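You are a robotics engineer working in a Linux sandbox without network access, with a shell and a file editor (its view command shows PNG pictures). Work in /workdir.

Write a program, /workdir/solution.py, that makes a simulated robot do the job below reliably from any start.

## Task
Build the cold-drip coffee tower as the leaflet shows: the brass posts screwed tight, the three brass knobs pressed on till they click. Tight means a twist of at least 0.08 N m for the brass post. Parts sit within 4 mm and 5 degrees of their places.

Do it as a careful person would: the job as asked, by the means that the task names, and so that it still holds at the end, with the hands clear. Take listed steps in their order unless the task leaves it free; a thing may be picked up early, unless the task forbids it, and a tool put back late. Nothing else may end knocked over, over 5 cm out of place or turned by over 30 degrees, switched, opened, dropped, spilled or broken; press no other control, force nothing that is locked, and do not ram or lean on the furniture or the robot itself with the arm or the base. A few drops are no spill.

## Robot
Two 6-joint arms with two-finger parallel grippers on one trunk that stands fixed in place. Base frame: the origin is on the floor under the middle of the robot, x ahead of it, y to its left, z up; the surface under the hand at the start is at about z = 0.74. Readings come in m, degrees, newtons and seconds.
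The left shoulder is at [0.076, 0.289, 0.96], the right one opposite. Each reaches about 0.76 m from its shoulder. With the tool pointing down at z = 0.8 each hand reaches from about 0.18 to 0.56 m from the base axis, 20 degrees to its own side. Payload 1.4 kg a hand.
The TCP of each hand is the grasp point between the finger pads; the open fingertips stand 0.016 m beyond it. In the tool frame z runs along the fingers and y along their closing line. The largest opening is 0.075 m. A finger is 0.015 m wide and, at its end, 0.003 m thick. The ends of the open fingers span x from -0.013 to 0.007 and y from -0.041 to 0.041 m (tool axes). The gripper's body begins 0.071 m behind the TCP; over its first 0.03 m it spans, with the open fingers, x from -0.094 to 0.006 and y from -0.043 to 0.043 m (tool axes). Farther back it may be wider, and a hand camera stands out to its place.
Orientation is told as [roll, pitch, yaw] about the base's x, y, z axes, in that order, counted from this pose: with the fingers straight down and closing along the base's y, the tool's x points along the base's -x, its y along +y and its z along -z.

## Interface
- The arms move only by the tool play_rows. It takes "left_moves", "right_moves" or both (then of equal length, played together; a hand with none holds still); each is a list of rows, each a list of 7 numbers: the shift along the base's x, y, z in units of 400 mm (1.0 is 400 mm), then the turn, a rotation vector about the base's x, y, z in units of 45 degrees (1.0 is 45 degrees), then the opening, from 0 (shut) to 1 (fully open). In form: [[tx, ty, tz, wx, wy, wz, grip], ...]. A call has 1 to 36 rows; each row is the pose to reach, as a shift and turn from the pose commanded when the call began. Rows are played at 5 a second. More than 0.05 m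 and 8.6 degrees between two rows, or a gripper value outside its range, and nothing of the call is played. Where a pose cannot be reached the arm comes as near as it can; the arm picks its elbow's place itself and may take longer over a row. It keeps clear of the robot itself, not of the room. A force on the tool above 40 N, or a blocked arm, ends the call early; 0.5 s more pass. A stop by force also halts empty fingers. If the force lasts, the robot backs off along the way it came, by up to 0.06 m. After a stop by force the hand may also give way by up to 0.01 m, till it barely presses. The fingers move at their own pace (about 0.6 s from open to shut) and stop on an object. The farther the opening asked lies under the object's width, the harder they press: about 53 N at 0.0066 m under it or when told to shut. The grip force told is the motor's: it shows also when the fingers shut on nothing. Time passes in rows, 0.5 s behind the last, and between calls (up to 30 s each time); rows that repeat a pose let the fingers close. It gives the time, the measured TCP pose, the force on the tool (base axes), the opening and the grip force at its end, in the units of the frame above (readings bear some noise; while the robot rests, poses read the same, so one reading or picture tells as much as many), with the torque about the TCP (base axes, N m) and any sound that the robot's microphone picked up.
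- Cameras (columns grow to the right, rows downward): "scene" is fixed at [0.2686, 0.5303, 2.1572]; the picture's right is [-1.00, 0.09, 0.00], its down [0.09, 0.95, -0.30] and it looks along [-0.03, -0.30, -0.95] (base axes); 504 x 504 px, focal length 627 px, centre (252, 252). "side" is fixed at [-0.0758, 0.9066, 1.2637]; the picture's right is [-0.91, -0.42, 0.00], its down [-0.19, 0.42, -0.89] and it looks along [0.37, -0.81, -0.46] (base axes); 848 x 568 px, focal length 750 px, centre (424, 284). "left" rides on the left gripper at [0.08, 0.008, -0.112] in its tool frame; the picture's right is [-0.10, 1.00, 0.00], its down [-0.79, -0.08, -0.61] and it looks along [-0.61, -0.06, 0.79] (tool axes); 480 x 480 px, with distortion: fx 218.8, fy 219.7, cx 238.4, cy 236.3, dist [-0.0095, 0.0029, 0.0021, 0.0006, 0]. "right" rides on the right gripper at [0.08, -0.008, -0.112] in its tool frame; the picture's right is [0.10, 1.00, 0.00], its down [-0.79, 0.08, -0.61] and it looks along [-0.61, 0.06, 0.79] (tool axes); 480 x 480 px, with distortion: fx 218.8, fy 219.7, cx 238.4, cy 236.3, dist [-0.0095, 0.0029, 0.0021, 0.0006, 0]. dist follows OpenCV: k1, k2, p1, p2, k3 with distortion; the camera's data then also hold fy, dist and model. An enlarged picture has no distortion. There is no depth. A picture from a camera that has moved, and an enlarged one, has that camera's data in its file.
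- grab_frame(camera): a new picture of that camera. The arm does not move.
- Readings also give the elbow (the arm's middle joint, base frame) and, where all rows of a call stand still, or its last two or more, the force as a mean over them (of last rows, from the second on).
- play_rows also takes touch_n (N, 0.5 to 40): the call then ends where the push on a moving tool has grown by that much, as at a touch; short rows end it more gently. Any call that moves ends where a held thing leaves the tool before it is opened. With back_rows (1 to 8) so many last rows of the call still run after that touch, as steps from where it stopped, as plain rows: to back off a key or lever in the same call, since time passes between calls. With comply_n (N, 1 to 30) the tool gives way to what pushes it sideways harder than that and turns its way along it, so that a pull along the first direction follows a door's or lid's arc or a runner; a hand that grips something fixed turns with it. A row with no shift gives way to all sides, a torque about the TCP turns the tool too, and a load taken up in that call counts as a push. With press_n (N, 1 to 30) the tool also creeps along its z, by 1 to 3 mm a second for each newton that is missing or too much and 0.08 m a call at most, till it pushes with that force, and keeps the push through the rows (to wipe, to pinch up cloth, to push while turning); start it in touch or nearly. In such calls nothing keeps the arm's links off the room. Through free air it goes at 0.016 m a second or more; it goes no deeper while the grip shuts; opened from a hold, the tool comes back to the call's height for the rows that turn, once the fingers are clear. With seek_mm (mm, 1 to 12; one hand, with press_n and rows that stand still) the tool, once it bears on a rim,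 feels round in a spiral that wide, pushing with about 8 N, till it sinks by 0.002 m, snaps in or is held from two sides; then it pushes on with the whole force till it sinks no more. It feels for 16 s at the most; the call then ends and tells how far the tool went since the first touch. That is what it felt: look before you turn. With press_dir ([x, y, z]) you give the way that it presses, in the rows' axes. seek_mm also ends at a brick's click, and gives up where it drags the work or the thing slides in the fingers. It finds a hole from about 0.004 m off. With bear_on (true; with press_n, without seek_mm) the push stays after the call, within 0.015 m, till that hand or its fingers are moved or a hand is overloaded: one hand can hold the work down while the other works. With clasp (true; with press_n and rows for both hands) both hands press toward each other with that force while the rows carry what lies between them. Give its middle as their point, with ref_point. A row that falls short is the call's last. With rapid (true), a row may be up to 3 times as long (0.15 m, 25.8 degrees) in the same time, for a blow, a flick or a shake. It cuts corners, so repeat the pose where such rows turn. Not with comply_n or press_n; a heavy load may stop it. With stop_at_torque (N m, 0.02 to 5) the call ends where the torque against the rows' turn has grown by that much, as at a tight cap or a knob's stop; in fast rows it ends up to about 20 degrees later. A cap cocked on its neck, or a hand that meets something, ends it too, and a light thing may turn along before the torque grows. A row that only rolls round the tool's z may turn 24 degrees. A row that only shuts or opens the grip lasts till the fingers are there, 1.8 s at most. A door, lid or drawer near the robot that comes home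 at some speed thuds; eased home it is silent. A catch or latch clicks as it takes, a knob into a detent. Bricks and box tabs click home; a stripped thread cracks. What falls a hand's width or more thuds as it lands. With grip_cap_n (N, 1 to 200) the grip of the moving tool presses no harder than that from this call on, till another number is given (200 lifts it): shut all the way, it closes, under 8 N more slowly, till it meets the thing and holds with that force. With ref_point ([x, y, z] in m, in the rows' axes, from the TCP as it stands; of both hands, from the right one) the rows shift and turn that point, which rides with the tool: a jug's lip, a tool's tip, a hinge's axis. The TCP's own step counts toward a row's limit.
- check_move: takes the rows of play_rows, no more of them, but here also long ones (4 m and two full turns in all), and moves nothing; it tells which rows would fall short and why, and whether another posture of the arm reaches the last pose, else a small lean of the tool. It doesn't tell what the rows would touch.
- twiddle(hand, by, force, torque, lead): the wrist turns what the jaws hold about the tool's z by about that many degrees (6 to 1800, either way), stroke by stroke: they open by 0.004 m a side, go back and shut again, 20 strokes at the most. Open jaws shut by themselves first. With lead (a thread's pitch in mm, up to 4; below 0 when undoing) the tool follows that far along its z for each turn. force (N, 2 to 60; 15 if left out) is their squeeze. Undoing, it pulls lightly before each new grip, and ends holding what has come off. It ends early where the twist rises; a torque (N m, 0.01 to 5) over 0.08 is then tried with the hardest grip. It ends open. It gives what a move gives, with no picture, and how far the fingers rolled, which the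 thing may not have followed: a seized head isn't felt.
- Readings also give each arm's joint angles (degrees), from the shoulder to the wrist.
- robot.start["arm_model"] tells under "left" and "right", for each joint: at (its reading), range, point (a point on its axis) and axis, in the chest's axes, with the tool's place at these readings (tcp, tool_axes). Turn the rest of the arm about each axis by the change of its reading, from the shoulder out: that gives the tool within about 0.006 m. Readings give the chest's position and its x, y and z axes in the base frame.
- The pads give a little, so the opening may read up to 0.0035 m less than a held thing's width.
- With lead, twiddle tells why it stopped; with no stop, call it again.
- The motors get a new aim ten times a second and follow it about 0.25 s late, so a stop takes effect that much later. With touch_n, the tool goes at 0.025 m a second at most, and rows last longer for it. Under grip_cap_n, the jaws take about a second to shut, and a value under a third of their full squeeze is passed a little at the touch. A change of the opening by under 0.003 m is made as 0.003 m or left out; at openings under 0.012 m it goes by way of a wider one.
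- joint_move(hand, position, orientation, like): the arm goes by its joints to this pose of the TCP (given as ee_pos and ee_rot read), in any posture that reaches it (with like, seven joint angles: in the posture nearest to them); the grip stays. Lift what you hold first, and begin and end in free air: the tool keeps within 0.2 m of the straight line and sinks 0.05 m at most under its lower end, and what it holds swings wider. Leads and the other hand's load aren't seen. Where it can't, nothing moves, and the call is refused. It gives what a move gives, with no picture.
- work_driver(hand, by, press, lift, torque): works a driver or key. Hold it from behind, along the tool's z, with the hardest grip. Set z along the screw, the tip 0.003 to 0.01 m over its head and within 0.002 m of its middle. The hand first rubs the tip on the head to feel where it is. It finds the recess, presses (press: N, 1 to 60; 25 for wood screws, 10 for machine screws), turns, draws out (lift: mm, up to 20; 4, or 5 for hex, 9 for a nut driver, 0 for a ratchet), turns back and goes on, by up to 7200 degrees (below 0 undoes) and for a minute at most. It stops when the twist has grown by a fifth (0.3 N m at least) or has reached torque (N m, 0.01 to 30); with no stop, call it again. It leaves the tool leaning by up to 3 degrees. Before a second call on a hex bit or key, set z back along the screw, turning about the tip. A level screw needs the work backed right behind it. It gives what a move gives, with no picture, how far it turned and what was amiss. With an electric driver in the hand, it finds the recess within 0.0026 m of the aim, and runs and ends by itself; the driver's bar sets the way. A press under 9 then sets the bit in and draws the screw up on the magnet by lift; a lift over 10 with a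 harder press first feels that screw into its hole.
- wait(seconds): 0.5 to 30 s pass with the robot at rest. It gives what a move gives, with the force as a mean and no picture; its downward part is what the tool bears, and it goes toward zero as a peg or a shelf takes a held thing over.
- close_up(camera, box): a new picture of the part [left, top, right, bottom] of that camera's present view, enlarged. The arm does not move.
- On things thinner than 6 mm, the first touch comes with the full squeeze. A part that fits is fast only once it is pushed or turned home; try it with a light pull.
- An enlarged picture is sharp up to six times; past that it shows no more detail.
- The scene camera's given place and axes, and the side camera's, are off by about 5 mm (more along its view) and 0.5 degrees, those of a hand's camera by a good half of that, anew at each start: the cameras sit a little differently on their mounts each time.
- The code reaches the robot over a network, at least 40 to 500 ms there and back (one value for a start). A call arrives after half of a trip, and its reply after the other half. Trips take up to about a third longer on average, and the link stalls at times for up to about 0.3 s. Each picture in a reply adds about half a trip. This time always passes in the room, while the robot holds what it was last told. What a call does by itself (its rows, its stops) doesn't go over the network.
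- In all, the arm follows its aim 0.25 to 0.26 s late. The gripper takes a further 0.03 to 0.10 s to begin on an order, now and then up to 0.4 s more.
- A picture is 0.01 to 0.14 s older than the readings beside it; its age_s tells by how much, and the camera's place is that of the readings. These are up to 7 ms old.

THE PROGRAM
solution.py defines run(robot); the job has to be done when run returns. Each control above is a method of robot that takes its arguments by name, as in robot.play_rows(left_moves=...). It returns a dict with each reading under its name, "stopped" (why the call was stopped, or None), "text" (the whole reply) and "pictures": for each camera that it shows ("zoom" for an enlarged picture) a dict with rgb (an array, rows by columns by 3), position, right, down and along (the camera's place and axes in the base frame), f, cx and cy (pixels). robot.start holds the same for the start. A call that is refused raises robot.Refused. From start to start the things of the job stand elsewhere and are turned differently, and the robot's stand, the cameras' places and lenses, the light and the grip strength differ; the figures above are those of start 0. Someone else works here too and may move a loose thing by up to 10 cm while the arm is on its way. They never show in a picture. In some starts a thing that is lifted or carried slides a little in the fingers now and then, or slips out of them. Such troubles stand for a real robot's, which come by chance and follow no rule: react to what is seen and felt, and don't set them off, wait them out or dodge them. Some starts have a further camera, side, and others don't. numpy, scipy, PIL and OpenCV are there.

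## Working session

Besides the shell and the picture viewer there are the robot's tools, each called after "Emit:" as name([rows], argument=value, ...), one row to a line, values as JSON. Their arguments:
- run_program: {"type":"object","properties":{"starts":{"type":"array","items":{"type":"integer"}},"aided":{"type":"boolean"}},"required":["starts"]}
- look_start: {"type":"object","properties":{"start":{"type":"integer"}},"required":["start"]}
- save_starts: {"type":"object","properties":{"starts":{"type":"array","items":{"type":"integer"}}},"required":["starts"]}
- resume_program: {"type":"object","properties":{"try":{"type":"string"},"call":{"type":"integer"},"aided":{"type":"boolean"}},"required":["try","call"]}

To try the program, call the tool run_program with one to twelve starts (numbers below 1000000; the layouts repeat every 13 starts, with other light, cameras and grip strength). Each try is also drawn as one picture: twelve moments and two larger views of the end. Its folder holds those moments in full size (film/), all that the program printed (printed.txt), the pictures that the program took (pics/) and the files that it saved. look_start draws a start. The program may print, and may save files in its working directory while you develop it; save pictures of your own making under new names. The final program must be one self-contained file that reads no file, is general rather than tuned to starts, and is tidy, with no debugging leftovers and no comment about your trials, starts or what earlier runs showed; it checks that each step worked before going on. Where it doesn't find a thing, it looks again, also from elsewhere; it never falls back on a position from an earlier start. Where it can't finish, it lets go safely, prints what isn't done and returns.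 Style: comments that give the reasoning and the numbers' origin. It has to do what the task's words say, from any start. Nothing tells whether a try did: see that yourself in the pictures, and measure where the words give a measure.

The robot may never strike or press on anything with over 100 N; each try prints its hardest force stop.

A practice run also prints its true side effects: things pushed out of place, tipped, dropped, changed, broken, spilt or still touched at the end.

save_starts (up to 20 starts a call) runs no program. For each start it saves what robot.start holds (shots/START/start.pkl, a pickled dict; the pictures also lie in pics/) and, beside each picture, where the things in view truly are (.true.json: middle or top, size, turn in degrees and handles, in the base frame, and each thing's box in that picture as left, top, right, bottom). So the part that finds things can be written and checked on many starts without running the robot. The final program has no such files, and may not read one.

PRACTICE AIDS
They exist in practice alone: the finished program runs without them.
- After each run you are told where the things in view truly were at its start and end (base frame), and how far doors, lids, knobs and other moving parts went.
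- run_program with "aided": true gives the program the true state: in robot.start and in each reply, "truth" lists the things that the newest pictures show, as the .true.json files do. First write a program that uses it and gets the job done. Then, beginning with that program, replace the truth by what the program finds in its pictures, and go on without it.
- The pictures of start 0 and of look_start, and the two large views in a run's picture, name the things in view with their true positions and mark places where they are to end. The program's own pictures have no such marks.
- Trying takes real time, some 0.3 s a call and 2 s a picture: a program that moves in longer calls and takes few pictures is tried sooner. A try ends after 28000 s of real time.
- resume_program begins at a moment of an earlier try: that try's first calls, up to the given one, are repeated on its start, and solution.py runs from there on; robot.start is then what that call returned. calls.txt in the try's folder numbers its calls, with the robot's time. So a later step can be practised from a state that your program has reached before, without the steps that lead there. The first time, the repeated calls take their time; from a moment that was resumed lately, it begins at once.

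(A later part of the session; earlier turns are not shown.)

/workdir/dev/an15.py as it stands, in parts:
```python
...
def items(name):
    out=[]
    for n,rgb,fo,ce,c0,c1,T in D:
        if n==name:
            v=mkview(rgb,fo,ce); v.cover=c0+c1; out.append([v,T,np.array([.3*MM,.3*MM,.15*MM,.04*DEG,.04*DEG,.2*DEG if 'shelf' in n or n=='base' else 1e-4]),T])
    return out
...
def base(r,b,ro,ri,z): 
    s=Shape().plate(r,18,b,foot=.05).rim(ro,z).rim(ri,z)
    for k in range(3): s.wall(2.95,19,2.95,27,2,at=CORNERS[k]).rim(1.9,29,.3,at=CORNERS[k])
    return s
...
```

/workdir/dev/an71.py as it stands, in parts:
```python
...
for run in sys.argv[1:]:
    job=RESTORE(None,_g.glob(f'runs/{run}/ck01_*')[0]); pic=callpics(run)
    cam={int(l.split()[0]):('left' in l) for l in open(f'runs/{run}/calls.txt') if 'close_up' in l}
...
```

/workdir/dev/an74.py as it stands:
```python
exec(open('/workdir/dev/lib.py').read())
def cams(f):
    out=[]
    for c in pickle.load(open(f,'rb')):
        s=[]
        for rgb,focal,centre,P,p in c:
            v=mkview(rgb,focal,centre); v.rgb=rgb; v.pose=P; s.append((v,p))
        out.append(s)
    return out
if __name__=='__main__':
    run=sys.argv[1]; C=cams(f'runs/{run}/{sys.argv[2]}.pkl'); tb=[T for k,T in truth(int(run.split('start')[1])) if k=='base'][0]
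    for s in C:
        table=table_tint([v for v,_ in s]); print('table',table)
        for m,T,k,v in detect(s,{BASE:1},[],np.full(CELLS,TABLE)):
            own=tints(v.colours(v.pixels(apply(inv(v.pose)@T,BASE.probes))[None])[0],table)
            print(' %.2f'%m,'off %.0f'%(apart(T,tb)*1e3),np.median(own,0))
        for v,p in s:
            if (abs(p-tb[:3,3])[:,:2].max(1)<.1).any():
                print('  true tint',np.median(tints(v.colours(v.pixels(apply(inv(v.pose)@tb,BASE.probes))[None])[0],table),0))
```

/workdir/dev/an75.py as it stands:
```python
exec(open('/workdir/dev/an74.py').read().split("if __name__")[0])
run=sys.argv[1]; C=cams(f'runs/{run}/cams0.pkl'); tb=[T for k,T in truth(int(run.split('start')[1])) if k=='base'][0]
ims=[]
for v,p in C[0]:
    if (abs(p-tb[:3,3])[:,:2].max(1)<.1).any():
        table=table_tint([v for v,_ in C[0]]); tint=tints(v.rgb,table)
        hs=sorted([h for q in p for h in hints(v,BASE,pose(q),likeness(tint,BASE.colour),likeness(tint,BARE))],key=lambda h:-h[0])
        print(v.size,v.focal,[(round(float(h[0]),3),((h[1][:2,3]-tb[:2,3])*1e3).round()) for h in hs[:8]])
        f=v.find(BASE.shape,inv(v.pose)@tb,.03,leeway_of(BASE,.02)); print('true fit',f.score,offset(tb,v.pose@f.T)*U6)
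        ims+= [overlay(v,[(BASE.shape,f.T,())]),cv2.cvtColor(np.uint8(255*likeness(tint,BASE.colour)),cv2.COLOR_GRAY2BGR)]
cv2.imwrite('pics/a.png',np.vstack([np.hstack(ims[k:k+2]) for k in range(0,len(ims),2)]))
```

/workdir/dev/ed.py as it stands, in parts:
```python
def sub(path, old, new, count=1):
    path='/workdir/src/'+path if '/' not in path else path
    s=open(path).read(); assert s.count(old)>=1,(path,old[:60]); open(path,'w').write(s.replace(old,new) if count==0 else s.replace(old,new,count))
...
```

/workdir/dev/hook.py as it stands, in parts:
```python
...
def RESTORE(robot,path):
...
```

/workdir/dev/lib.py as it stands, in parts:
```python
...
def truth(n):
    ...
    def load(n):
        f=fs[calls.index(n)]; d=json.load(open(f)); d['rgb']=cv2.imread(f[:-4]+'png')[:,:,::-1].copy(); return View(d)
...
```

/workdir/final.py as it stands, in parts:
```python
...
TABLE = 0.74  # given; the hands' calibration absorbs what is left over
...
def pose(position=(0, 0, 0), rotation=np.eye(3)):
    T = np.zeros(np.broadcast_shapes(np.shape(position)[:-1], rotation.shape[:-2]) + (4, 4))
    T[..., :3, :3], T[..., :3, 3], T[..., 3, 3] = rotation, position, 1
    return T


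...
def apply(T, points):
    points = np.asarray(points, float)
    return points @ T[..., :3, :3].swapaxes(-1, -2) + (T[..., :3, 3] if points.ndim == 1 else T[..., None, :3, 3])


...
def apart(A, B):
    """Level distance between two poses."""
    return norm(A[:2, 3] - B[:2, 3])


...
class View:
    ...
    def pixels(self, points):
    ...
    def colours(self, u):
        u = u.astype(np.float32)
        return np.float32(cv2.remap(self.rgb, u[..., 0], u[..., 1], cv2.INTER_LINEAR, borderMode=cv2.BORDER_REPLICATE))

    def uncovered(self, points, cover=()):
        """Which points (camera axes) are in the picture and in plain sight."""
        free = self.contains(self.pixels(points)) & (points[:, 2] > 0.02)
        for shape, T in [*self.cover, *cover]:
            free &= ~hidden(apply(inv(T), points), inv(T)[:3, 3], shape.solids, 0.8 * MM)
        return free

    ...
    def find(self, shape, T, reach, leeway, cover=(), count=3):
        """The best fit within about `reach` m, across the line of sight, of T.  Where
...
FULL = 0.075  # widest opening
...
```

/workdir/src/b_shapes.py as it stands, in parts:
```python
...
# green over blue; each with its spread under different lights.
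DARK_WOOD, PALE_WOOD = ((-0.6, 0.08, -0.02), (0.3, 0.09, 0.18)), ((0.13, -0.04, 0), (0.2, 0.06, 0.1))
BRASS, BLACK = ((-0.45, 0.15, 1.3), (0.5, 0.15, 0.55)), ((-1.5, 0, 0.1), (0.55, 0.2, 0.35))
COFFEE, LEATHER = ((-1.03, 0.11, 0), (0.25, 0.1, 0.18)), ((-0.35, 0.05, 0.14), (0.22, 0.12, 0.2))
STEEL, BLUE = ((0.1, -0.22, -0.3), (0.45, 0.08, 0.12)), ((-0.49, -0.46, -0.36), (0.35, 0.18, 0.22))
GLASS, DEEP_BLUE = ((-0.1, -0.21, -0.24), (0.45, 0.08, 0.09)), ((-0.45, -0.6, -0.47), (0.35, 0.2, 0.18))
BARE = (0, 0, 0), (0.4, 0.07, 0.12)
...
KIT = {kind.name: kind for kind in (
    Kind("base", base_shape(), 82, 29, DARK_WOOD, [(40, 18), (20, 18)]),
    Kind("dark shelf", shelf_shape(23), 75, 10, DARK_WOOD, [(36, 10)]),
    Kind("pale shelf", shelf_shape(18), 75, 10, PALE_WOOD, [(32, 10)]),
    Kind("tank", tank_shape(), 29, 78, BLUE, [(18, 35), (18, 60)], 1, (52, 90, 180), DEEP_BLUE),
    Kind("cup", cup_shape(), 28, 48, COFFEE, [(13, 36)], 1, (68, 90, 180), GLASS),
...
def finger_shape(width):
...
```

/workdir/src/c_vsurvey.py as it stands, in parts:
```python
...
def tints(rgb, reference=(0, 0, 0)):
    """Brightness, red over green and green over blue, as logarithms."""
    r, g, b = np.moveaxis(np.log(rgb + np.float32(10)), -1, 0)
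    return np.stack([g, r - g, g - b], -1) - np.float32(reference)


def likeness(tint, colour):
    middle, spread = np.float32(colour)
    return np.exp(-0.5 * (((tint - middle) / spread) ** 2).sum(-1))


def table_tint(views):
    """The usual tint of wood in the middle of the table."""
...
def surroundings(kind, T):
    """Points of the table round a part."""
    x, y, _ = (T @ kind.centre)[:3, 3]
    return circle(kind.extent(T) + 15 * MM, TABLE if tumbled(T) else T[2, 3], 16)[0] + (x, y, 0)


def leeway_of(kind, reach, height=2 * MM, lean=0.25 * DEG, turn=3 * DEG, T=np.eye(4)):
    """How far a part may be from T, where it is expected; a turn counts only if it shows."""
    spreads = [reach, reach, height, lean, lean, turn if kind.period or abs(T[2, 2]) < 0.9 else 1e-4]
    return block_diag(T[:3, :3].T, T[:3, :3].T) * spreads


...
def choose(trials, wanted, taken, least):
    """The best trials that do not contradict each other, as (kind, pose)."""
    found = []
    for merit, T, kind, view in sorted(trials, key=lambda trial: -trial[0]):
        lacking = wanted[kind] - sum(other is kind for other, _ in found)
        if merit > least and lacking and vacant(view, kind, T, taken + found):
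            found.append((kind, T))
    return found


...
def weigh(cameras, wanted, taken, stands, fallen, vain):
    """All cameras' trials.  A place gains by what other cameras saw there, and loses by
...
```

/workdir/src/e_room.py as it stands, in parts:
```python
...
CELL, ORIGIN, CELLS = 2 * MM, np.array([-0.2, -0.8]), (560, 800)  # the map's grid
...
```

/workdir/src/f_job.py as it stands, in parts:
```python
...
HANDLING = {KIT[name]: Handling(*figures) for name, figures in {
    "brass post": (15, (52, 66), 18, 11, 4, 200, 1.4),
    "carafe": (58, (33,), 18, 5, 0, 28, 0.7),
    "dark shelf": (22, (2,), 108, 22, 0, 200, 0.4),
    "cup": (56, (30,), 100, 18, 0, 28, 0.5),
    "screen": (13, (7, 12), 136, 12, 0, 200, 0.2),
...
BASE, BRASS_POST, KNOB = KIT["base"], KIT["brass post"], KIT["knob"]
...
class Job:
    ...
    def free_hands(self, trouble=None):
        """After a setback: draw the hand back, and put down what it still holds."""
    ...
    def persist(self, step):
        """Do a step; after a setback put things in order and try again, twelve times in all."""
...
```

View /workdir/pics/a.png

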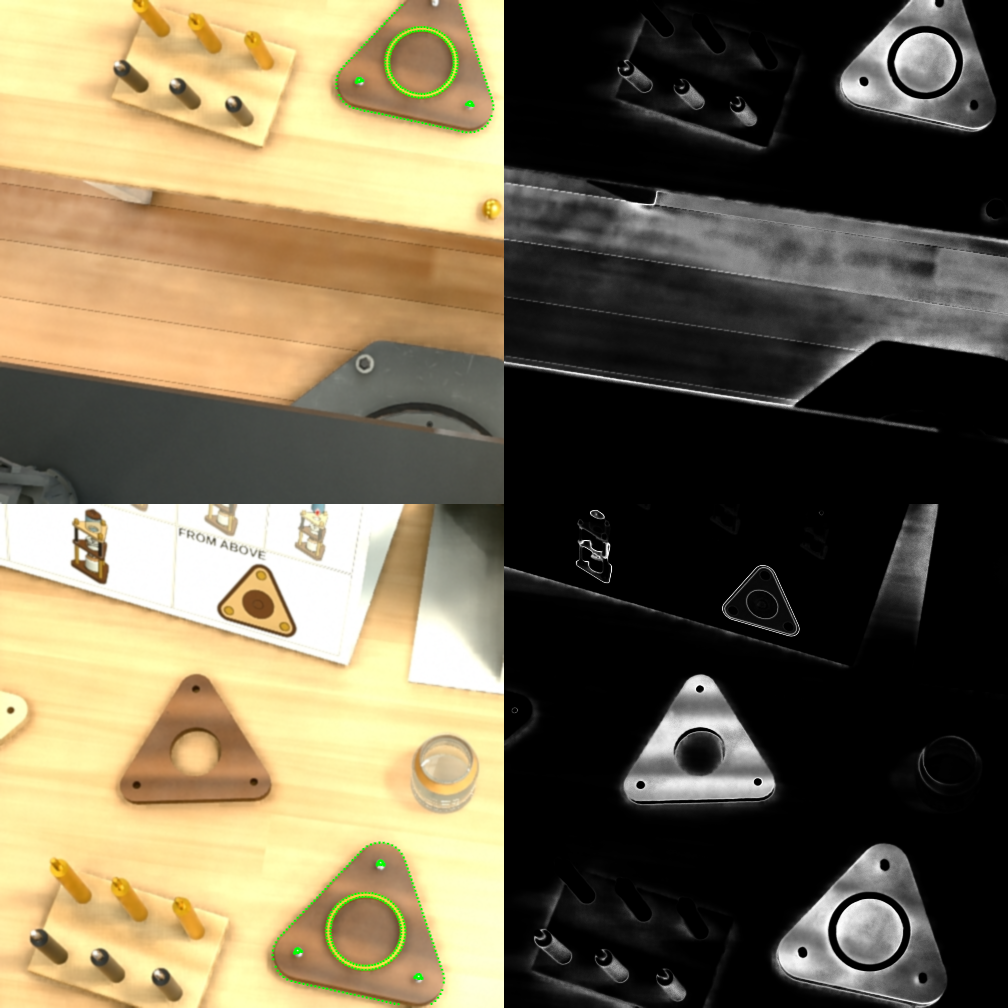

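```bash
cd /workdir; cat > dev/an76.py <<'E'
exec(open('/workdir/dev/an74.py').read().split("if __name__")[0])
rows=[]
for f in sorted(_g.glob('runs/0[23][04-9]_start*/cams0.pkl')):
    run=f.split('/')[1]; n=int(run.split('start')[1]); C=cams(f); tr=truth(n)
    for ci,s in enumerate(C):
        if not s: continue
        table=table_tint([v for v,_ in s]); px=[]
        for v,p in s:
            for k,T in tr:
                if 'post' in k: continue
                P=apply(inv(v.pose),surroundings(KIT[k],T)); ok=v.uncovered(P)
                px.append(v.colours(v.pixels(P)[None])[0][ok])
        px=np.vstack(px); t=tints(px,table)
        rows.append((run,ci,(px[:,0]>248).mean(),likeness(t,BARE).mean(),table,np.median(t,0),np.median(px,0)))
print(len(rows))
for r in sorted(rows,key=lambda r:r[3])[:14]: print(r[0][4:],r[1],'clip %.2f bare %.2f'%r[2:4],*r[4:])
print('most clipped')
for r in sorted(rows,key=lambda r:-r[2])[:10]: print(r[0][4:],r[1],'clip %.2f bare %.2f'%r[2:4],*r[4:])
a=np.array([r[4]+r[5] for r in rows if r[2]<.05]); print(a.mean(0),a.std(0),a.min(0),a.max(0))
E
python3 dev/an76.py
```

```text
168
start120 0 clip 0.89 bare 0.09 [5.25 0.2  0.37] [ 0.31 -0.19 -0.06] [255. 250. 180.]
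start118 2 clip 0.00 bare 0.47 [4.65 0.09 0.28] [ 0.34 -0.03 -0.03] [146. 137. 104.]
start62 2 clip 0.09 bare 0.48 [5.02 0.21 0.32] [ 0.21 -0.02 -0.03] [214.  177.5 130. ]
start122 2 clip 0.36 bare 0.57 [5.15 0.18 0.28] [ 0.19 -0.01 -0.01] [241. 199. 148.]
start81 1 clip 0.42 bare 0.57 [5.26 0.19 0.26] [ 0.09 -0.02 -0.01] [243. 200. 151.]
start62 1 clip 0.00 bare 0.58 [4.96 0.23 0.32] [ 0.18 -0.02 -0.02] [204. 161. 116.]
start118 1 clip 0.01 bare 0.59 [5.06 0.21 0.3 ] [0.02 0.   0.01] [189. 151. 109.]
start66 1 clip 0.02 bare 0.61 [5.29 0.14 0.19] [-0.04  0.   -0.  ] [210. 181. 146.]
start53 1 clip 0.00 bare 0.61 [5.02 0.23 0.33] [ 0.03 -0.    0.  ] [185. 145. 101.]
start53 1 clip 0.00 bare 0.61 [5.   0.23 0.33] [0.04 0.   0.  ] [186. 145. 101.]
start81 2 clip 0.28 bare 0.61 [5.07 0.27 0.3 ] [ 0.18 -0.01 -0.01] [238. 180. 131.]
start114 1 clip 0.00 bare 0.63 [4.95 0.19 0.27] [ 0.17 -0.02 -0.01] [189. 157. 118.]
start114 2 clip 0.00 bare 0.63 [5.04 0.18 0.27] [ 0.16 -0.02 -0.01] [203. 170. 129.]
start70 2 clip 0.00 bare 0.64 [5.   0.19 0.29] [ 0.17 -0.01 -0.01] [201. 166. 123.]
most clipped
start120 0 clip 0.89 bare 0.09 [5.25 0.2  0.37] [ 0.31 -0.19 -0.06] [255. 250. 180.]
start121 0 clip 0.80 bare 0.76 [5.39 0.18 0.29] [ 0.02 -0.02 -0.01] [254. 214. 158.]
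start122 0 clip 0.72 bare 0.70 [5.36 0.13 0.21] [ 0.12 -0.04 -0.03] [254. 229. 185.]
start126 0 clip 0.54 bare 0.81 [5.29 0.21 0.32] [ 0.06 -0.   -0.  ] [250. 201. 143.]
start52 1 clip 0.54 bare 0.71 [5.32 0.23 0.32] [ 0.01 -0.    0.  ] [250.5 196.  138. ]
start52 1 clip 0.50 bare 0.70 [5.32 0.22 0.32] [0.01 0.   0.  ] [248. 196. 138.]
start78 0 clip 0.43 bare 0.88 [5.33 0.2  0.26] [ 0.02 -0.    0.  ] [247. 200. 150.]
start81 1 clip 0.42 bare 0.57 [5.26 0.19 0.26] [ 0.09 -0.02 -0.01] [243. 200. 151.]
start62 0 clip 0.39 bare 0.70 [5.2  0.22 0.27] [ 0.14 -0.02 -0.03] [245. 198. 149.]
start73 0 clip 0.39 bare 0.82 [5.27 0.2  0.29] [ 0.1  -0.02 -0.04] [247. 204. 156.]
[5.18 0.19 0.28] [0.08 0.03 0.04] [4.96 0.06 0.17] [5.37 0.26 0.37]
```

```bash
cd /workdir; cat > dev/an77.py <<'E'
exec(open('/workdir/dev/an74.py').read().split("if __name__")[0])
for run in sys.argv[1:]:
    n=int(run.split('start')[1]); C=cams(f'runs/{run}/cams0.pkl'); tr=truth(n)
    wanted={BASE:1,**{k:k.count for k in HANDLING}}
    trials=weigh(C[:1],wanted,[],np.full(CELLS,TABLE),set(),[]); found=choose(trials,wanted,[],0.22); out=[]
    for k,T in found:
        m=[t[0] for t in trials if t[1] is T][0]; ok=any(k.name==a and apart(T,B)<.025 for a,B in tr)
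        out.append(f"{k.name[:2]+k.name[-1]}{m*100:.0f}{'' if ok else '?'}")
    print(run[9:],len(found),' '.join(sorted(out)),flush=True)
E
R="030_start120 030_start121 030_start122 030_start126 029_start78 024_start62 026_start73 030_start115"
python3 dev/an77.py $R > /tmp/o1
python3 - <<'E'
exec(open('dev/ed.py').read())
sub('c_vsurvey.py','''    return np.stack([g, r - g, g - b], -1) - np.float32(reference)
''','''    # On overexposed wood the red is cut off; it is 0.19 over the green as a rule.
    r = np.where((rgb[..., 0] > 248) & (g - b > 0.12), np.maximum(r, g + 0.19), r)
    return np.stack([g, r - g, g - b], -1) - np.float32(reference)
''')
E
python3 dev/an77.py $R > /tmp/o2; cat /tmp/o1; echo; cat /tmp/o2
```

```text
120 8 blt28 blt37 blt43 brt50 brt53 brt57 lid36? scn34
121 16 bae57 blt35 blt36 blt38 brt33 brt38 brt51 cup33 daf39 knb52 knb55? knb56 lid56 paf46 scn55 tak38
122 16 bae43 blt32 blt36 brt41 brt48 brt52 cae48 cup39 daf52 knb25? knb31 knb55 lid54 paf55 scn23 tak45
126 17 bae63 blt65 blt65 blt65 brt54 brt55 brt56 cae49 cup41 daf58 knb25 knb39? knb41 lid57 paf61 scn53 tak47
78 17 bae55 blt54 blt57 blt60 brt48 brt53 brt54 cae48 cup36 daf54 knb34 knb57? knb58 lid59 paf62 scn54 tak44
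62 17 bae38 blt41 blt48 blt48? brt44 brt46 brt50? cae46 cup37 daf52 knb29? knb54? knb55? lid52 paf54 scn47 tak45?
73 15 bae60 blt54 blt64 blt65 brt51 brt54 brt57 cae46 cup39 daf48 knb43 knb50 knb54? paf59 scn49
115 17 bae59 blt40 blt44 blt53 brt48 brt50 brt53 cae50 cup43 daf51 knb52 knb52 knb52? lid46 paf59 scn50 tak38

120 16 bae62 blt48 blt59 blt64 brt50 brt53 brt57 cae46 cup39 daf54 knb27 knb28? lid46 paf55 scn48 tak25
121 16 bae57 blt36 blt37 blt39 brt34 brt39 brt52 cup33 daf36 knb53 knb56 knb56? lid56 paf47 scn55 tak38
122 15 blt28 blt31 brt38 brt43 brt51 cae48 cup39 daf46 knb23? knb31 knb31 lid30 paf55 scn34 tak45
126 17 bae63 blt65 blt65 blt65 brt54 brt55 brt56 cae49 cup41 daf58 knb25 knb40? knb41 lid57 paf61 scn53 tak47
78 17 bae55 blt54 blt57 blt60 brt48 brt53 brt54 cae48 cup36 daf54 knb34 knb57? knb58 lid59 paf62 scn54 tak44
62 17 bae38 blt41 blt48 blt48? brt44 brt46 brt50? cae46 cup37 daf52 knb29? knb54? knb55? lid52 paf54 scn47 tak45?
73 15 bae60 blt54 blt64 blt65 brt51 brt54 brt57 cae46 cup39 daf48 knb43 knb50 knb54? paf59 scn49
115 17 bae59 blt40 blt44 blt53 brt48 brt50 brt53 cae50 cup43 daf51 knb52 knb52 knb52? lid46 paf59 scn50 tak38
```

```bash
cd /workdir; python3 dev/an74.py 030_start122 cams0 | head -9; python3 dev/an75.py 030_start122
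```

```text
table [5.38 0.19 0.21]
 0.13 off 199 [-0.41 -0.02 -0.03]
 0.25 off 4 [-0.43 -0.07 -0.14]
 0.14 off 493 [-0.56  0.06  0.11]
 0.11 off 200 [-0.43 -0.01 -0.01]
 0.12 off 182 [-0.46 -0.04 -0.07]
  true tint [-0.46 -0.08 -0.15]
table [5.2  0.19 0.24]
 0.38 off 5 [-0.35 -0.02 -0.17]
[504 504] [1006.4 1006.4] [(0.167, array([4., 2.])), (0.116, array([-114.,  -78.])), (0.109, array([-114.,  -78.])), (0.094, array([-116.,  -36.])), (0.092, array([-116.,  -18.])), (0.092, array([-116.,  -34.])), (0.088, array([-114., -104.])), (0.086, array([-114., -104.]))]
true fit 0.7187591542761929 [-4.18  0.56  0.5  -0.02  0.03 -0.54]
```

View /workdir/pics/a.png

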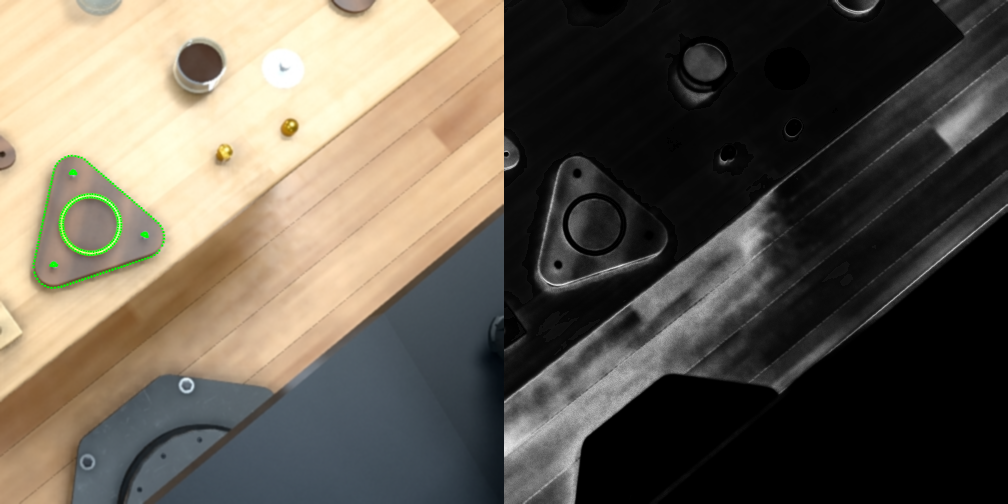

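```bash
cd /workdir; cat > dev/an78.py <<'E'
exec(open('/workdir/dev/an74.py').read().split("if __name__")[0])
rows=[]; seen=set()
for f in sorted(_g.glob('runs/0[23][04-9]_start*/cams0.pkl'))[int(sys.argv[1])::2]:
    run=f.split('/')[1]; n=int(run.split('start')[1]); C=cams(f)
    ck=_g.glob(f'runs/{run}/ck01_*')
    if not ck or run.startswith('025'): continue
    tr=truth(n); job=RESTORE(None,ck[0]); sh=job.base[:3,3]-[T for k,T in tr if k=='base'][0][:3,3]
    for ci,s in enumerate(C):
        if not s: continue
        table=table_tint([v for v,_ in s])
        for k,T in tr:
            kind=KIT[k]; T=pose(sh*(1,1,0))@T
            for v,p in s:
                if not (abs(p-T[:3,3])[:,:2].max(1)<.08).any(): continue
                if ci: v.cover=[(finger_shape(FULL),inv(job.arms[ci-1].mount))]
                if v.uncovered(apply(inv(v.pose)@T,kind.probes)).mean()<.9: continue
                fit=v.find(kind.shape,inv(v.pose)@T,.008,leeway_of(kind,.004),count=1)
                own=tints(v.colours(v.pixels(apply(fit.T,kind.probes))[None])[0],table)
                ar=tints(v.colours(v.pixels(apply(inv(v.pose),surroundings(kind,T)))[None])[0],table)
                rows.append((n,ci,k,fit.score,own,ar)); break
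pickle.dump(rows,open(f'/tmp/tints{sys.argv[1]}.pkl','wb'))
E
(python3 dev/an78.py 0 & python3 dev/an78.py 1; wait); cat > dev/an79.py <<'E'
exec(open('/workdir/dev/lib.py').read())
rows=sum((pickle.load(open(f'/tmp/tints{k}.pkl','rb')) for k in (0,1)),[])
for k,kind in KIT.items():
  for hand in (0,1):
    r=[x for x in rows if x[2]==k and bool(x[1])==hand and x[3]>.33]; usual=.25 if kind.colour is LEATHER else .55
    c=np.array([min(likeness(x[4],kind.colour).mean()/usual,1) for x in r]); a=np.array([min(likeness(x[5],BARE).mean()/.3,1) for x in r]); m=c*a*[x[3] for x in r]
    t=np.array([np.median(x[4],0) for x in r])
    print(f'{k:10}',hand,len(r),'col',np.sort(c)[[0,1,2,len(c)//2]],'merit',np.sort(m)[[0,1,2,len(c)//2]],'tint',t.mean(0),t.std(0),*([np.array(kind.colour).ravel()] if not hand else []))
E
python3 dev/an79.py
```

```text
base       0 48 col [0.36 0.36 0.48 1.  ] merit [0.26 0.27 0.35 0.75] tint [-0.53  0.04 -0.08] [0.11 0.05 0.05] [-0.6   0.08 -0.02  0.3   0.09  0.18]
base       1 94 col [0.44 0.49 0.59 1.  ] merit [0.33 0.4  0.47 0.78] tint [-0.59  0.08 -0.03] [0.15 0.05 0.09]
dark shelf 0 47 col [0.25 0.65 0.88 1.  ] merit [0.18 0.45 0.55 0.66] tint [-0.61  0.08 -0.02] [0.09 0.04 0.05] [-0.6   0.08 -0.02  0.3   0.09  0.18]
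dark shelf 1 62 col [1 1 1 1] merit [0.54 0.63 0.63 0.73] tint [-0.6   0.1  -0.01] [0.08 0.03 0.04]
pale shelf 0 47 col [1 1 1 1] merit [0.58 0.63 0.66 0.74] tint [ 0.12 -0.03  0.  ] [0.04 0.01 0.02] [ 0.13 -0.04  0.    0.2   0.06  0.1 ]
pale shelf 1 41 col [0.6  0.99 1.   1.  ] merit [0.45 0.56 0.61 0.72] tint [ 0.16 -0.03  0.01] [0.08 0.02 0.01]
tank       0 48 col [0.11 0.16 0.17 1.  ] merit [0.06 0.07 0.08 0.54] tint [-0.34 -0.42 -0.37] [0.25 0.11 0.07] [-0.49 -0.46 -0.36  0.35  0.18  0.22]
tank       1 50 col [0.39 0.49 0.57 1.  ] merit [0.18 0.26 0.3  0.55] tint [-0.42 -0.53 -0.47] [0.16 0.07 0.06]
cup        0 47 col [0.82 0.95 1.   1.  ] merit [0.34 0.39 0.4  0.49] tint [-1.04  0.11 -0.01] [0.09 0.03 0.05] [-1.03  0.11  0.    0.25  0.1   0.18]
cup        1 55 col [0.54 0.7  0.77 1.  ] merit [0.27 0.35 0.35 0.52] tint [-0.95  0.09 -0.05] [0.11 0.03 0.04]
lid        0 47 col [0.39 0.54 0.55 1.  ] merit [0.25 0.36 0.38 0.68] tint [-0.52  0.03 -0.08] [0.08 0.04 0.05] [-0.6   0.08 -0.02  0.3   0.09  0.18]
lid        1 51 col [0.69 0.72 0.79 1.  ] merit [0.45 0.48 0.5  0.63] tint [-0.59  0.09 -0.02] [0.13 0.05 0.08]
screen     0 48 col [1 1 1 1] merit [0.42 0.58 0.58 0.63] tint [ 0.14 -0.21 -0.27] [0.1  0.01 0.02] [ 0.1  -0.22 -0.3   0.45  0.08  0.12]
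screen     1 69 col [1 1 1 1] merit [0.54 0.6  0.6  0.68] tint [ 0.14 -0.23 -0.3 ] [0.1  0.01 0.02]
brass post 0 142 col [0.54 0.73 0.76 1.  ] merit [0.39 0.41 0.47 0.66] tint [-0.47  0.17  1.19] [0.07 0.05 0.31] [-0.45  0.15  1.3   0.5   0.15  0.55]
brass post 1 174 col [0.78 0.81 0.81 1.  ] merit [0.48 0.49 0.5  0.69] tint [-0.52  0.2   1.69] [0.09 0.03 0.25]
black post 0 144 col [0.13 0.13 0.15 0.96] merit [0.05 0.05 0.06 0.72] tint [-1.13  0.    0.12] [0.24 0.07 0.21] [-1.5   0.    0.1   0.55  0.2   0.35]
black post 1 156 col [0.38 0.39 0.41 0.89] merit [0.26 0.28 0.3  0.66] tint [-1.4   0.07  0.29] [0.22 0.05 0.25]
carafe     0 48 col [0.83 0.92 0.93 1.  ] merit [0.48 0.49 0.51 0.6 ] tint [-0.35  0.09  0.23] [0.08 0.03 0.06] [-0.35  0.05  0.14  0.22  0.12  0.2 ]
carafe     1 55 col [0.85 0.88 0.88 1.  ] merit [0.49 0.5  0.5  0.57] tint [-0.29  0.08  0.18] [0.12 0.02 0.06]
knob       0 94 col [0.44 0.54 0.62 0.99] merit [0.23 0.38 0.39 0.63] tint [-0.3   0.05  1.01] [0.11 0.04 0.2 ] [-0.45  0.15  1.3   0.5   0.15  0.55]
knob       1 154 col [0.51 0.57 0.62 0.93] merit [0.2  0.31 0.33 0.57] tint [-0.28  0.05  1.21] [0.14 0.03 0.25]
```

```bash
cd /workdir; cat > dev/an80.py <<'E'
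exec(open('/workdir/dev/an74.py').read().split("if __name__")[0])
files=[f for f in sorted(_g.glob('runs/0[23][0469]_start*/cams0.pkl')) if _g.glob(os.path.dirname(f)+'/ck01_*')]
res=[]
for f in files[int(sys.argv[1])::2]:
    run=f.split('/')[1]; n=int(run.split('start')[1]); C=cams(f); tr=truth(n); job=RESTORE(None,_g.glob(f'runs/{run}/ck01_*')[0])
    sh=(job.base[:3,3]-[T for k,T in tr if k=='base'][0][:3,3])*(1,1,0); tr=[(k,pose(sh)@T) for k,T in tr]
    kn=[('knob',p.T) for p in job.loose if p.kind is KNOB and all(apart(p.T,T)>.03 for _,T in tr)]; tr+=kn[:1]
    for ci in (1,2):
        for v,p in C[ci]: v.cover=[(finger_shape(FULL),inv(job.arms[ci-1].mount))]
    flat=np.full(CELLS,TABLE); o=[n]
    for cs,wanted,taken in ((C[:1],{BASE:1,**{k:k.count for k in HANDLING}},[]),(C,{k:k.count for k in HANDLING},[(BASE,job.base)])):
        trials=weigh(cs,wanted,taken,flat,set(),[]); found=choose(trials,wanted,taken,0.22)
        ok=lambda k,T: any(k.name==a and apart(T,B)<.015 for a,B in tr)
        o.append(([(k.name,[t[0] for t in trials if t[1] is T][0],ok(k,T)) for k,T in found],{k.name:max([t[0] for t in trials if t[2] is k and not ok(k,t[1])],default=0) for k in wanted}))
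    res.append(o)
pickle.dump(res,open(f'/tmp/sv{sys.argv[2]}{sys.argv[1]}.pkl','wb'))
E
cat > dev/an81.py <<'E'
import pickle,sys,numpy as np
np.set_printoptions(precision=2,suppress=True)
for tag in sys.argv[1:]:
    res=sum((pickle.load(open(f'/tmp/sv{tag}{k}.pkl','rb')) for k in (0,1)),[]); print(tag,len(res))
    for j,name in ((1,'scene'),(2,'all')):
        print(' ',name,'missing',[(o[0],18-j-sum(x[2] for x in o[j][0])) for o in res if sum(x[2] for x in o[j][0])<18-j],'false',[(o[0],x[0]) for o in res for x in o[j][0] if not x[2]])
        for k in res[0][j][1]:
            if j==2 or k=='base': print(f'   {k:10}',np.sort([x[1] for o in res for x in o[j][0] if x[0]==k and x[2]])[:3],'false',np.sort([o[j][1][k] for o in res])[::-1][:3])
E
(python3 dev/an80.py 0 a & python3 dev/an80.py 1 a; wait)
python3 - <<'E'
exec(open('dev/ed.py').read())
sub('b_shapes.py','((-0.6, 0.08, -0.02), (0.3, 0.09, 0.18))','((-0.57, 0.06, -0.04), (0.3, 0.11, 0.18))')
sub('b_shapes.py','((-0.45, 0.15, 1.3), (0.5, 0.15, 0.55)), ((-1.5, 0, 0.1), (0.55, 0.2, 0.35))','((-0.42, 0.13, 1.3), (0.5, 0.16, 0.6)), ((-1.3, 0.03, 0.18), (0.55, 0.2, 0.38))')
sub('b_shapes.py','((-0.49, -0.46, -0.36), (0.35, 0.18, 0.22))','((-0.38, -0.46, -0.4), (0.42, 0.2, 0.22))')
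E
(python3 dev/an80.py 0 b & python3 dev/an80.py 1 b; wait); python3 dev/an81.py a b
```

```text
Still running in the background as job /tmp/bash_jobs.1000/bb473eec7d34 (pid 11137).
```

```bash
cat /tmp/bash_jobs.1000/bb473eec7d34/stdout | cut -c1-700; tail -3 /tmp/bash_jobs.1000/bb473eec7d34/stderr
```

```text
a 48
  scene missing [(56, 1), (59, 1), (61, 3), (73, 2), (78, 1), (91, 1), (119, 1), (121, 1), (66, 1), (74, 1), (101, 1), (114, 1), (80, 1), (86, 1), (88, 1), (120, 11), (122, 2)] false [(61, 'black post'), (61, 'carafe'), (78, 'knob'), (91, 'knob'), (119, 'carafe'), (101, 'knob'), (114, 'knob'), (88, 'knob'), (120, 'black post'), (120, 'base'), (120, 'black post'), (120, 'brass post'), (120, 'pale shelf'), (120, 'dark shelf'), (120, 'brass post'), (120, 'brass post'), (120, 'black post'), (120, 'carafe')]
   base       [0.23 0.27 0.29] false [0.62 0.24 0.23]
  all missing [(78, 1), (91, 1), (53, 1), (101, 1), (114, 1), (88, 1), (118, 1), (120, 5)] false [(78, 'knob'), (91, 'knob'), (53, 'knob'), (101, 'knob'), (114, 'knob'), (88, 'knob'), (118, 'knob'), (120, 'brass post'), (120, 'pale shelf'), (120, 'lid'), (120, 'carafe'), (120, 'knob')]
   brass post [0.75 0.76 0.77] false [0.87 0.86 0.81]
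   carafe     [0.43 0.43 0.48] false [0.46 0.44 0.42]
   dark shelf [0.79 0.83 0.84] false [0.78 0.32 0.29]
   cup        [0.35 0.39 0.39] false [0.49 0.32 0.29]
   screen     [0.48 0.67 0.81] false [0.55 0.46 0.44]
   black post [0.37 0.47 0.49] false [0.71 0.67 0.64]
   pale shelf [0.6  0.61 0.83] false [0.59 0.34 0.33]
   knob       [0.28 0.3  0.34] false [0.95 0.93 0.85]
   tank       [0.36 0.37 0.4 ] false [0.57 0.3  0.26]
   lid        [0.71 0.75 0.75] false [0.51 0.51 0.48]
b 48
  scene missing [(56, 1), (61, 1), (73, 1), (78, 1), (91, 1), (119, 1), (121, 1), (66, 2), (74, 1), (101, 1), (114, 1), (80, 1), (86, 1), (88, 1), (120, 11), (122, 1)] false [(61, 'carafe'), (78, 'knob'), (91, 'knob'), (119, 'carafe'), (66, 'black post'), (101, 'knob'), (114, 'knob'), (88, 'knob'), (120, 'black post'), (120, 'black post'), (120, 'base'), (120, 'black post'), (120, 'brass post'), (120, 'pale shelf'), (120, 'dark shelf'), (120, 'brass post'), (120, 'brass post'), (120, 'carafe'), (120, 'knob'), (122, 'black post')]
   base       [0.41 0.42 0.48] false [0.62 0.26 0.23]
  all missing [(78, 1), (91, 1), (53, 1), (101, 1), (114, 1), (88, 1), (118, 1), (120, 4)] false [(78, 'knob'), (91, 'knob'), (53, 'knob'), (101, 'knob'), (114, 'knob'), (88, 'knob'), (118, 'knob'), (120, 'brass post'), (120, 'pale shelf'), (120, 'knob'), (120, 'carafe')]
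   brass post [0.74 0.76 0.77] false [0.87 0.87 0.81]
   carafe     [0.43 0.43 0.48] false [0.46 0.44 0.42]
   dark shelf [0.83 0.84 0.85] false [0.78 0.32 0.29]
   cup        [0.35 0.39 0.39] false [0.49 0.32 0.29]
   screen     [0.48 0.67 0.81] false [0.55 0.46 0.44]
   black post [0.38 0.46 0.47] false [0.75 0.71 0.67]
   pale shelf [0.6  0.61 0.83] false [0.59 0.34 0.33]
   knob       [0.35 0.36 0.41] false [1.08 1.   0.93]
   tank       [0.46 0.46 0.52] false [0.57 0.3  0.29]
   lid        [0.53 0.73 0.76] false [0.51 0.49 0.43]
```

```bash
cd /workdir; python3 - <<'E'
exec(open('dev/ed.py').read())
sub('c_vsurvey.py','''    """The best trials that do not contradict each other, as (kind, pose)."""
    found = []
    for merit, T, kind, view in sorted(trials, key=lambda trial: -trial[0]):
''','''    """The best trials that do not contradict each other, as (kind, pose).  Plates
    go first at like merit: their long outline is seldom matched by chance."""
    found = []
    for merit, T, kind, view in sorted(trials, key=lambda trial: -trial[0] * (1 + 0.4 * trial[2].plate)):
''')
E
python3 dev/final.py; cp final.py solution.py; python3 dev/names.py; cp -r src src_031; grep -n "#" solution.py | grep -in "start\b\|starts\|trial\|run \|earlier\|tested\|showed" | cut -c1-170; sed -n 1,30p solution.py; tail -48 solution.py
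```

```text
2098 lines
attr? fit any 1113
8:289:        self.floor = TABLE + RACK_TOP * ("post" in name)  # what it stands on at the start
40:724:# Spread of the errors that change from start to start: shift of the whole arm,
98:1399:            # Each leg starts and ends gently, as the soft joints would cut a fast corner.
119:1822:        # It starts from where the shoulder's arc meets the entry 3 mm farther down.
"""Build the cold-drip coffee tower in the leaflet's order.

Every part has a model of its edges, which is fitted to enlarged pictures.  The
arms' readings are off by millimetres and degrees, so each arm is first calibrated
by looking at the tower's base.  A part is then found again from close by, gripped,
seen in the hand together with the tower, lowered gently and inspected in its place.
Brass posts are turned till the twist shows, knobs pressed till the snap is heard.
After a setback the hands are freed, the table is searched anew and the step repeated.
"""
from copy import copy
from itertools import combinations, product

import cv2
import numpy as np
from numpy.linalg import LinAlgError, inv, norm
from scipy.linalg import block_diag
from scipy.optimize import least_squares
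from scipy.spatial import ConvexHull
from scipy.spatial.transform import Rotation

MM = 0.001
DEG = np.pi / 180
UP = np.array([0.0, 0.0, 1.0])
DOWN = np.diag([-1.0, 1.0, -1.0])  # tool axes at roll = pitch = yaw = 0
YAWS, CORNER_TURNS = DEG * np.arange(0, 360, 10), DEG * np.arange(0, 360, 120)
TABLE = 0.74  # given; the hands' calibration absorbs what is left over


class Trouble(Exception):
    """A step did not work out."""
        """Do a step; after a setback put things in order and try again, twelve times in all."""
        trouble, doubt = None, None
        for _ in range(12):
            try:
                if trouble:
                    self.free_hands(trouble)
                if doubt and self.area is not None:
                    self.fallen.add(self.due())
                    self.survey(tower=isinstance(doubt, TowerLost))
                doubt = None
                return step()
            except (Trouble, self.robot.Refused, LinAlgError) as error:
                print(f"Setback: {error}.")
                trouble = error
                if isinstance(error, Lost) and not isinstance(doubt, TowerLost):
                    doubt = error
        raise trouble

    def work(self):
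        for arm in self.arms:
            arm.jump(arm.solve(self.parking(arm))[0])
        self.persist(self.get_ready)
        self.persist(self.clear_ahead)
        self.build()

    def build(self):
        while kind := self.due():
            at = self.places(kind)[0]
            self.persist(lambda: self.fit_part(kind, at))

    def leave(self):
        """End with empty hands, clear of the tower."""
        try:
            self.persist(lambda: (self.free_hands(), *map(self.park, self.arms)))
        except Exception as error:
            print(f"The hands could not be cleared: {error}.")


def run(robot):
    job = Job(robot)
    try:
        job.work()
    except Exception as error:  # whatever it was, the hands must still let go
        print(f"Stopped: {error}.")
    job.leave()
    lacking = job.lacking()
    left = ", ".join(f"{lacking[kind]} x {kind.name}" for kind in HANDLING if kind in lacking)
    print(f"Not done: {left}." if left else "The tower is built.")
```

```bash
cd /workdir; python3 - <<'E'
exec(open('dev/ed.py').read())
import re
for f in ('c_vsurvey.py','f_job.py'):
    p='src/'+f; s=open(p).read(); s=re.sub(r'\btrials\b','finds',s); s=re.sub(r'\btrial\b','find',s); open(p,'w').write(s)
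sub('b_shapes.py','what it stands on at the start','what it stands on at first')
sub('d_arm.py','Spread of the errors that change from start to start: shift of the whole arm,','Spread of the errors that must be calibrated each time: shift of the whole arm,')
sub('f_job.py','''                if trouble:
                    self.free_hands(trouble)''','''                if trouble or self.held:
                    self.free_hands(trouble)''')
sub('f_job.py','''        self.persist(self.clear_ahead)
''','''        with suppress(Trouble):  # it only makes later steps easier
            self.persist(self.clear_ahead)
''')
sub('a_geom.py','from copy import copy\n','from contextlib import suppress\nfrom copy import copy\n')
E
grep -n "finds\|\bfind\b" src/c_vsurvey.py | cut -c1-150; python3 dev/final.py; cp final.py solution.py; python3 dev/names.py; rm -r src_031; cp -r src src_031
```

```text
103:def choose(finds, wanted, taken, least):
104:    """The best finds that do not contradict each other, as (kind, pose).  Plates
107:    for merit, T, kind, view in sorted(finds, key=lambda find: -find[0] * (1 + 0.4 * find[2].plate)):
121:    patches), those `fallen` also in all other poses.  Gives finds: (merit, pose, kind, picture)."""
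122:    table, finds = table_tint([view for view, _ in sights]), []
135:        sure, best = taken + choose(finds, wanted, taken, 0.58), []
141:        finds += [(*examine(view, kind.look(T), T, table), kind, view) for T, view in best]
142:    return finds
146:    """All cameras' finds.  A place gains by what other cameras saw there, and loses by
2100 lines
attr? fit any 1114
```

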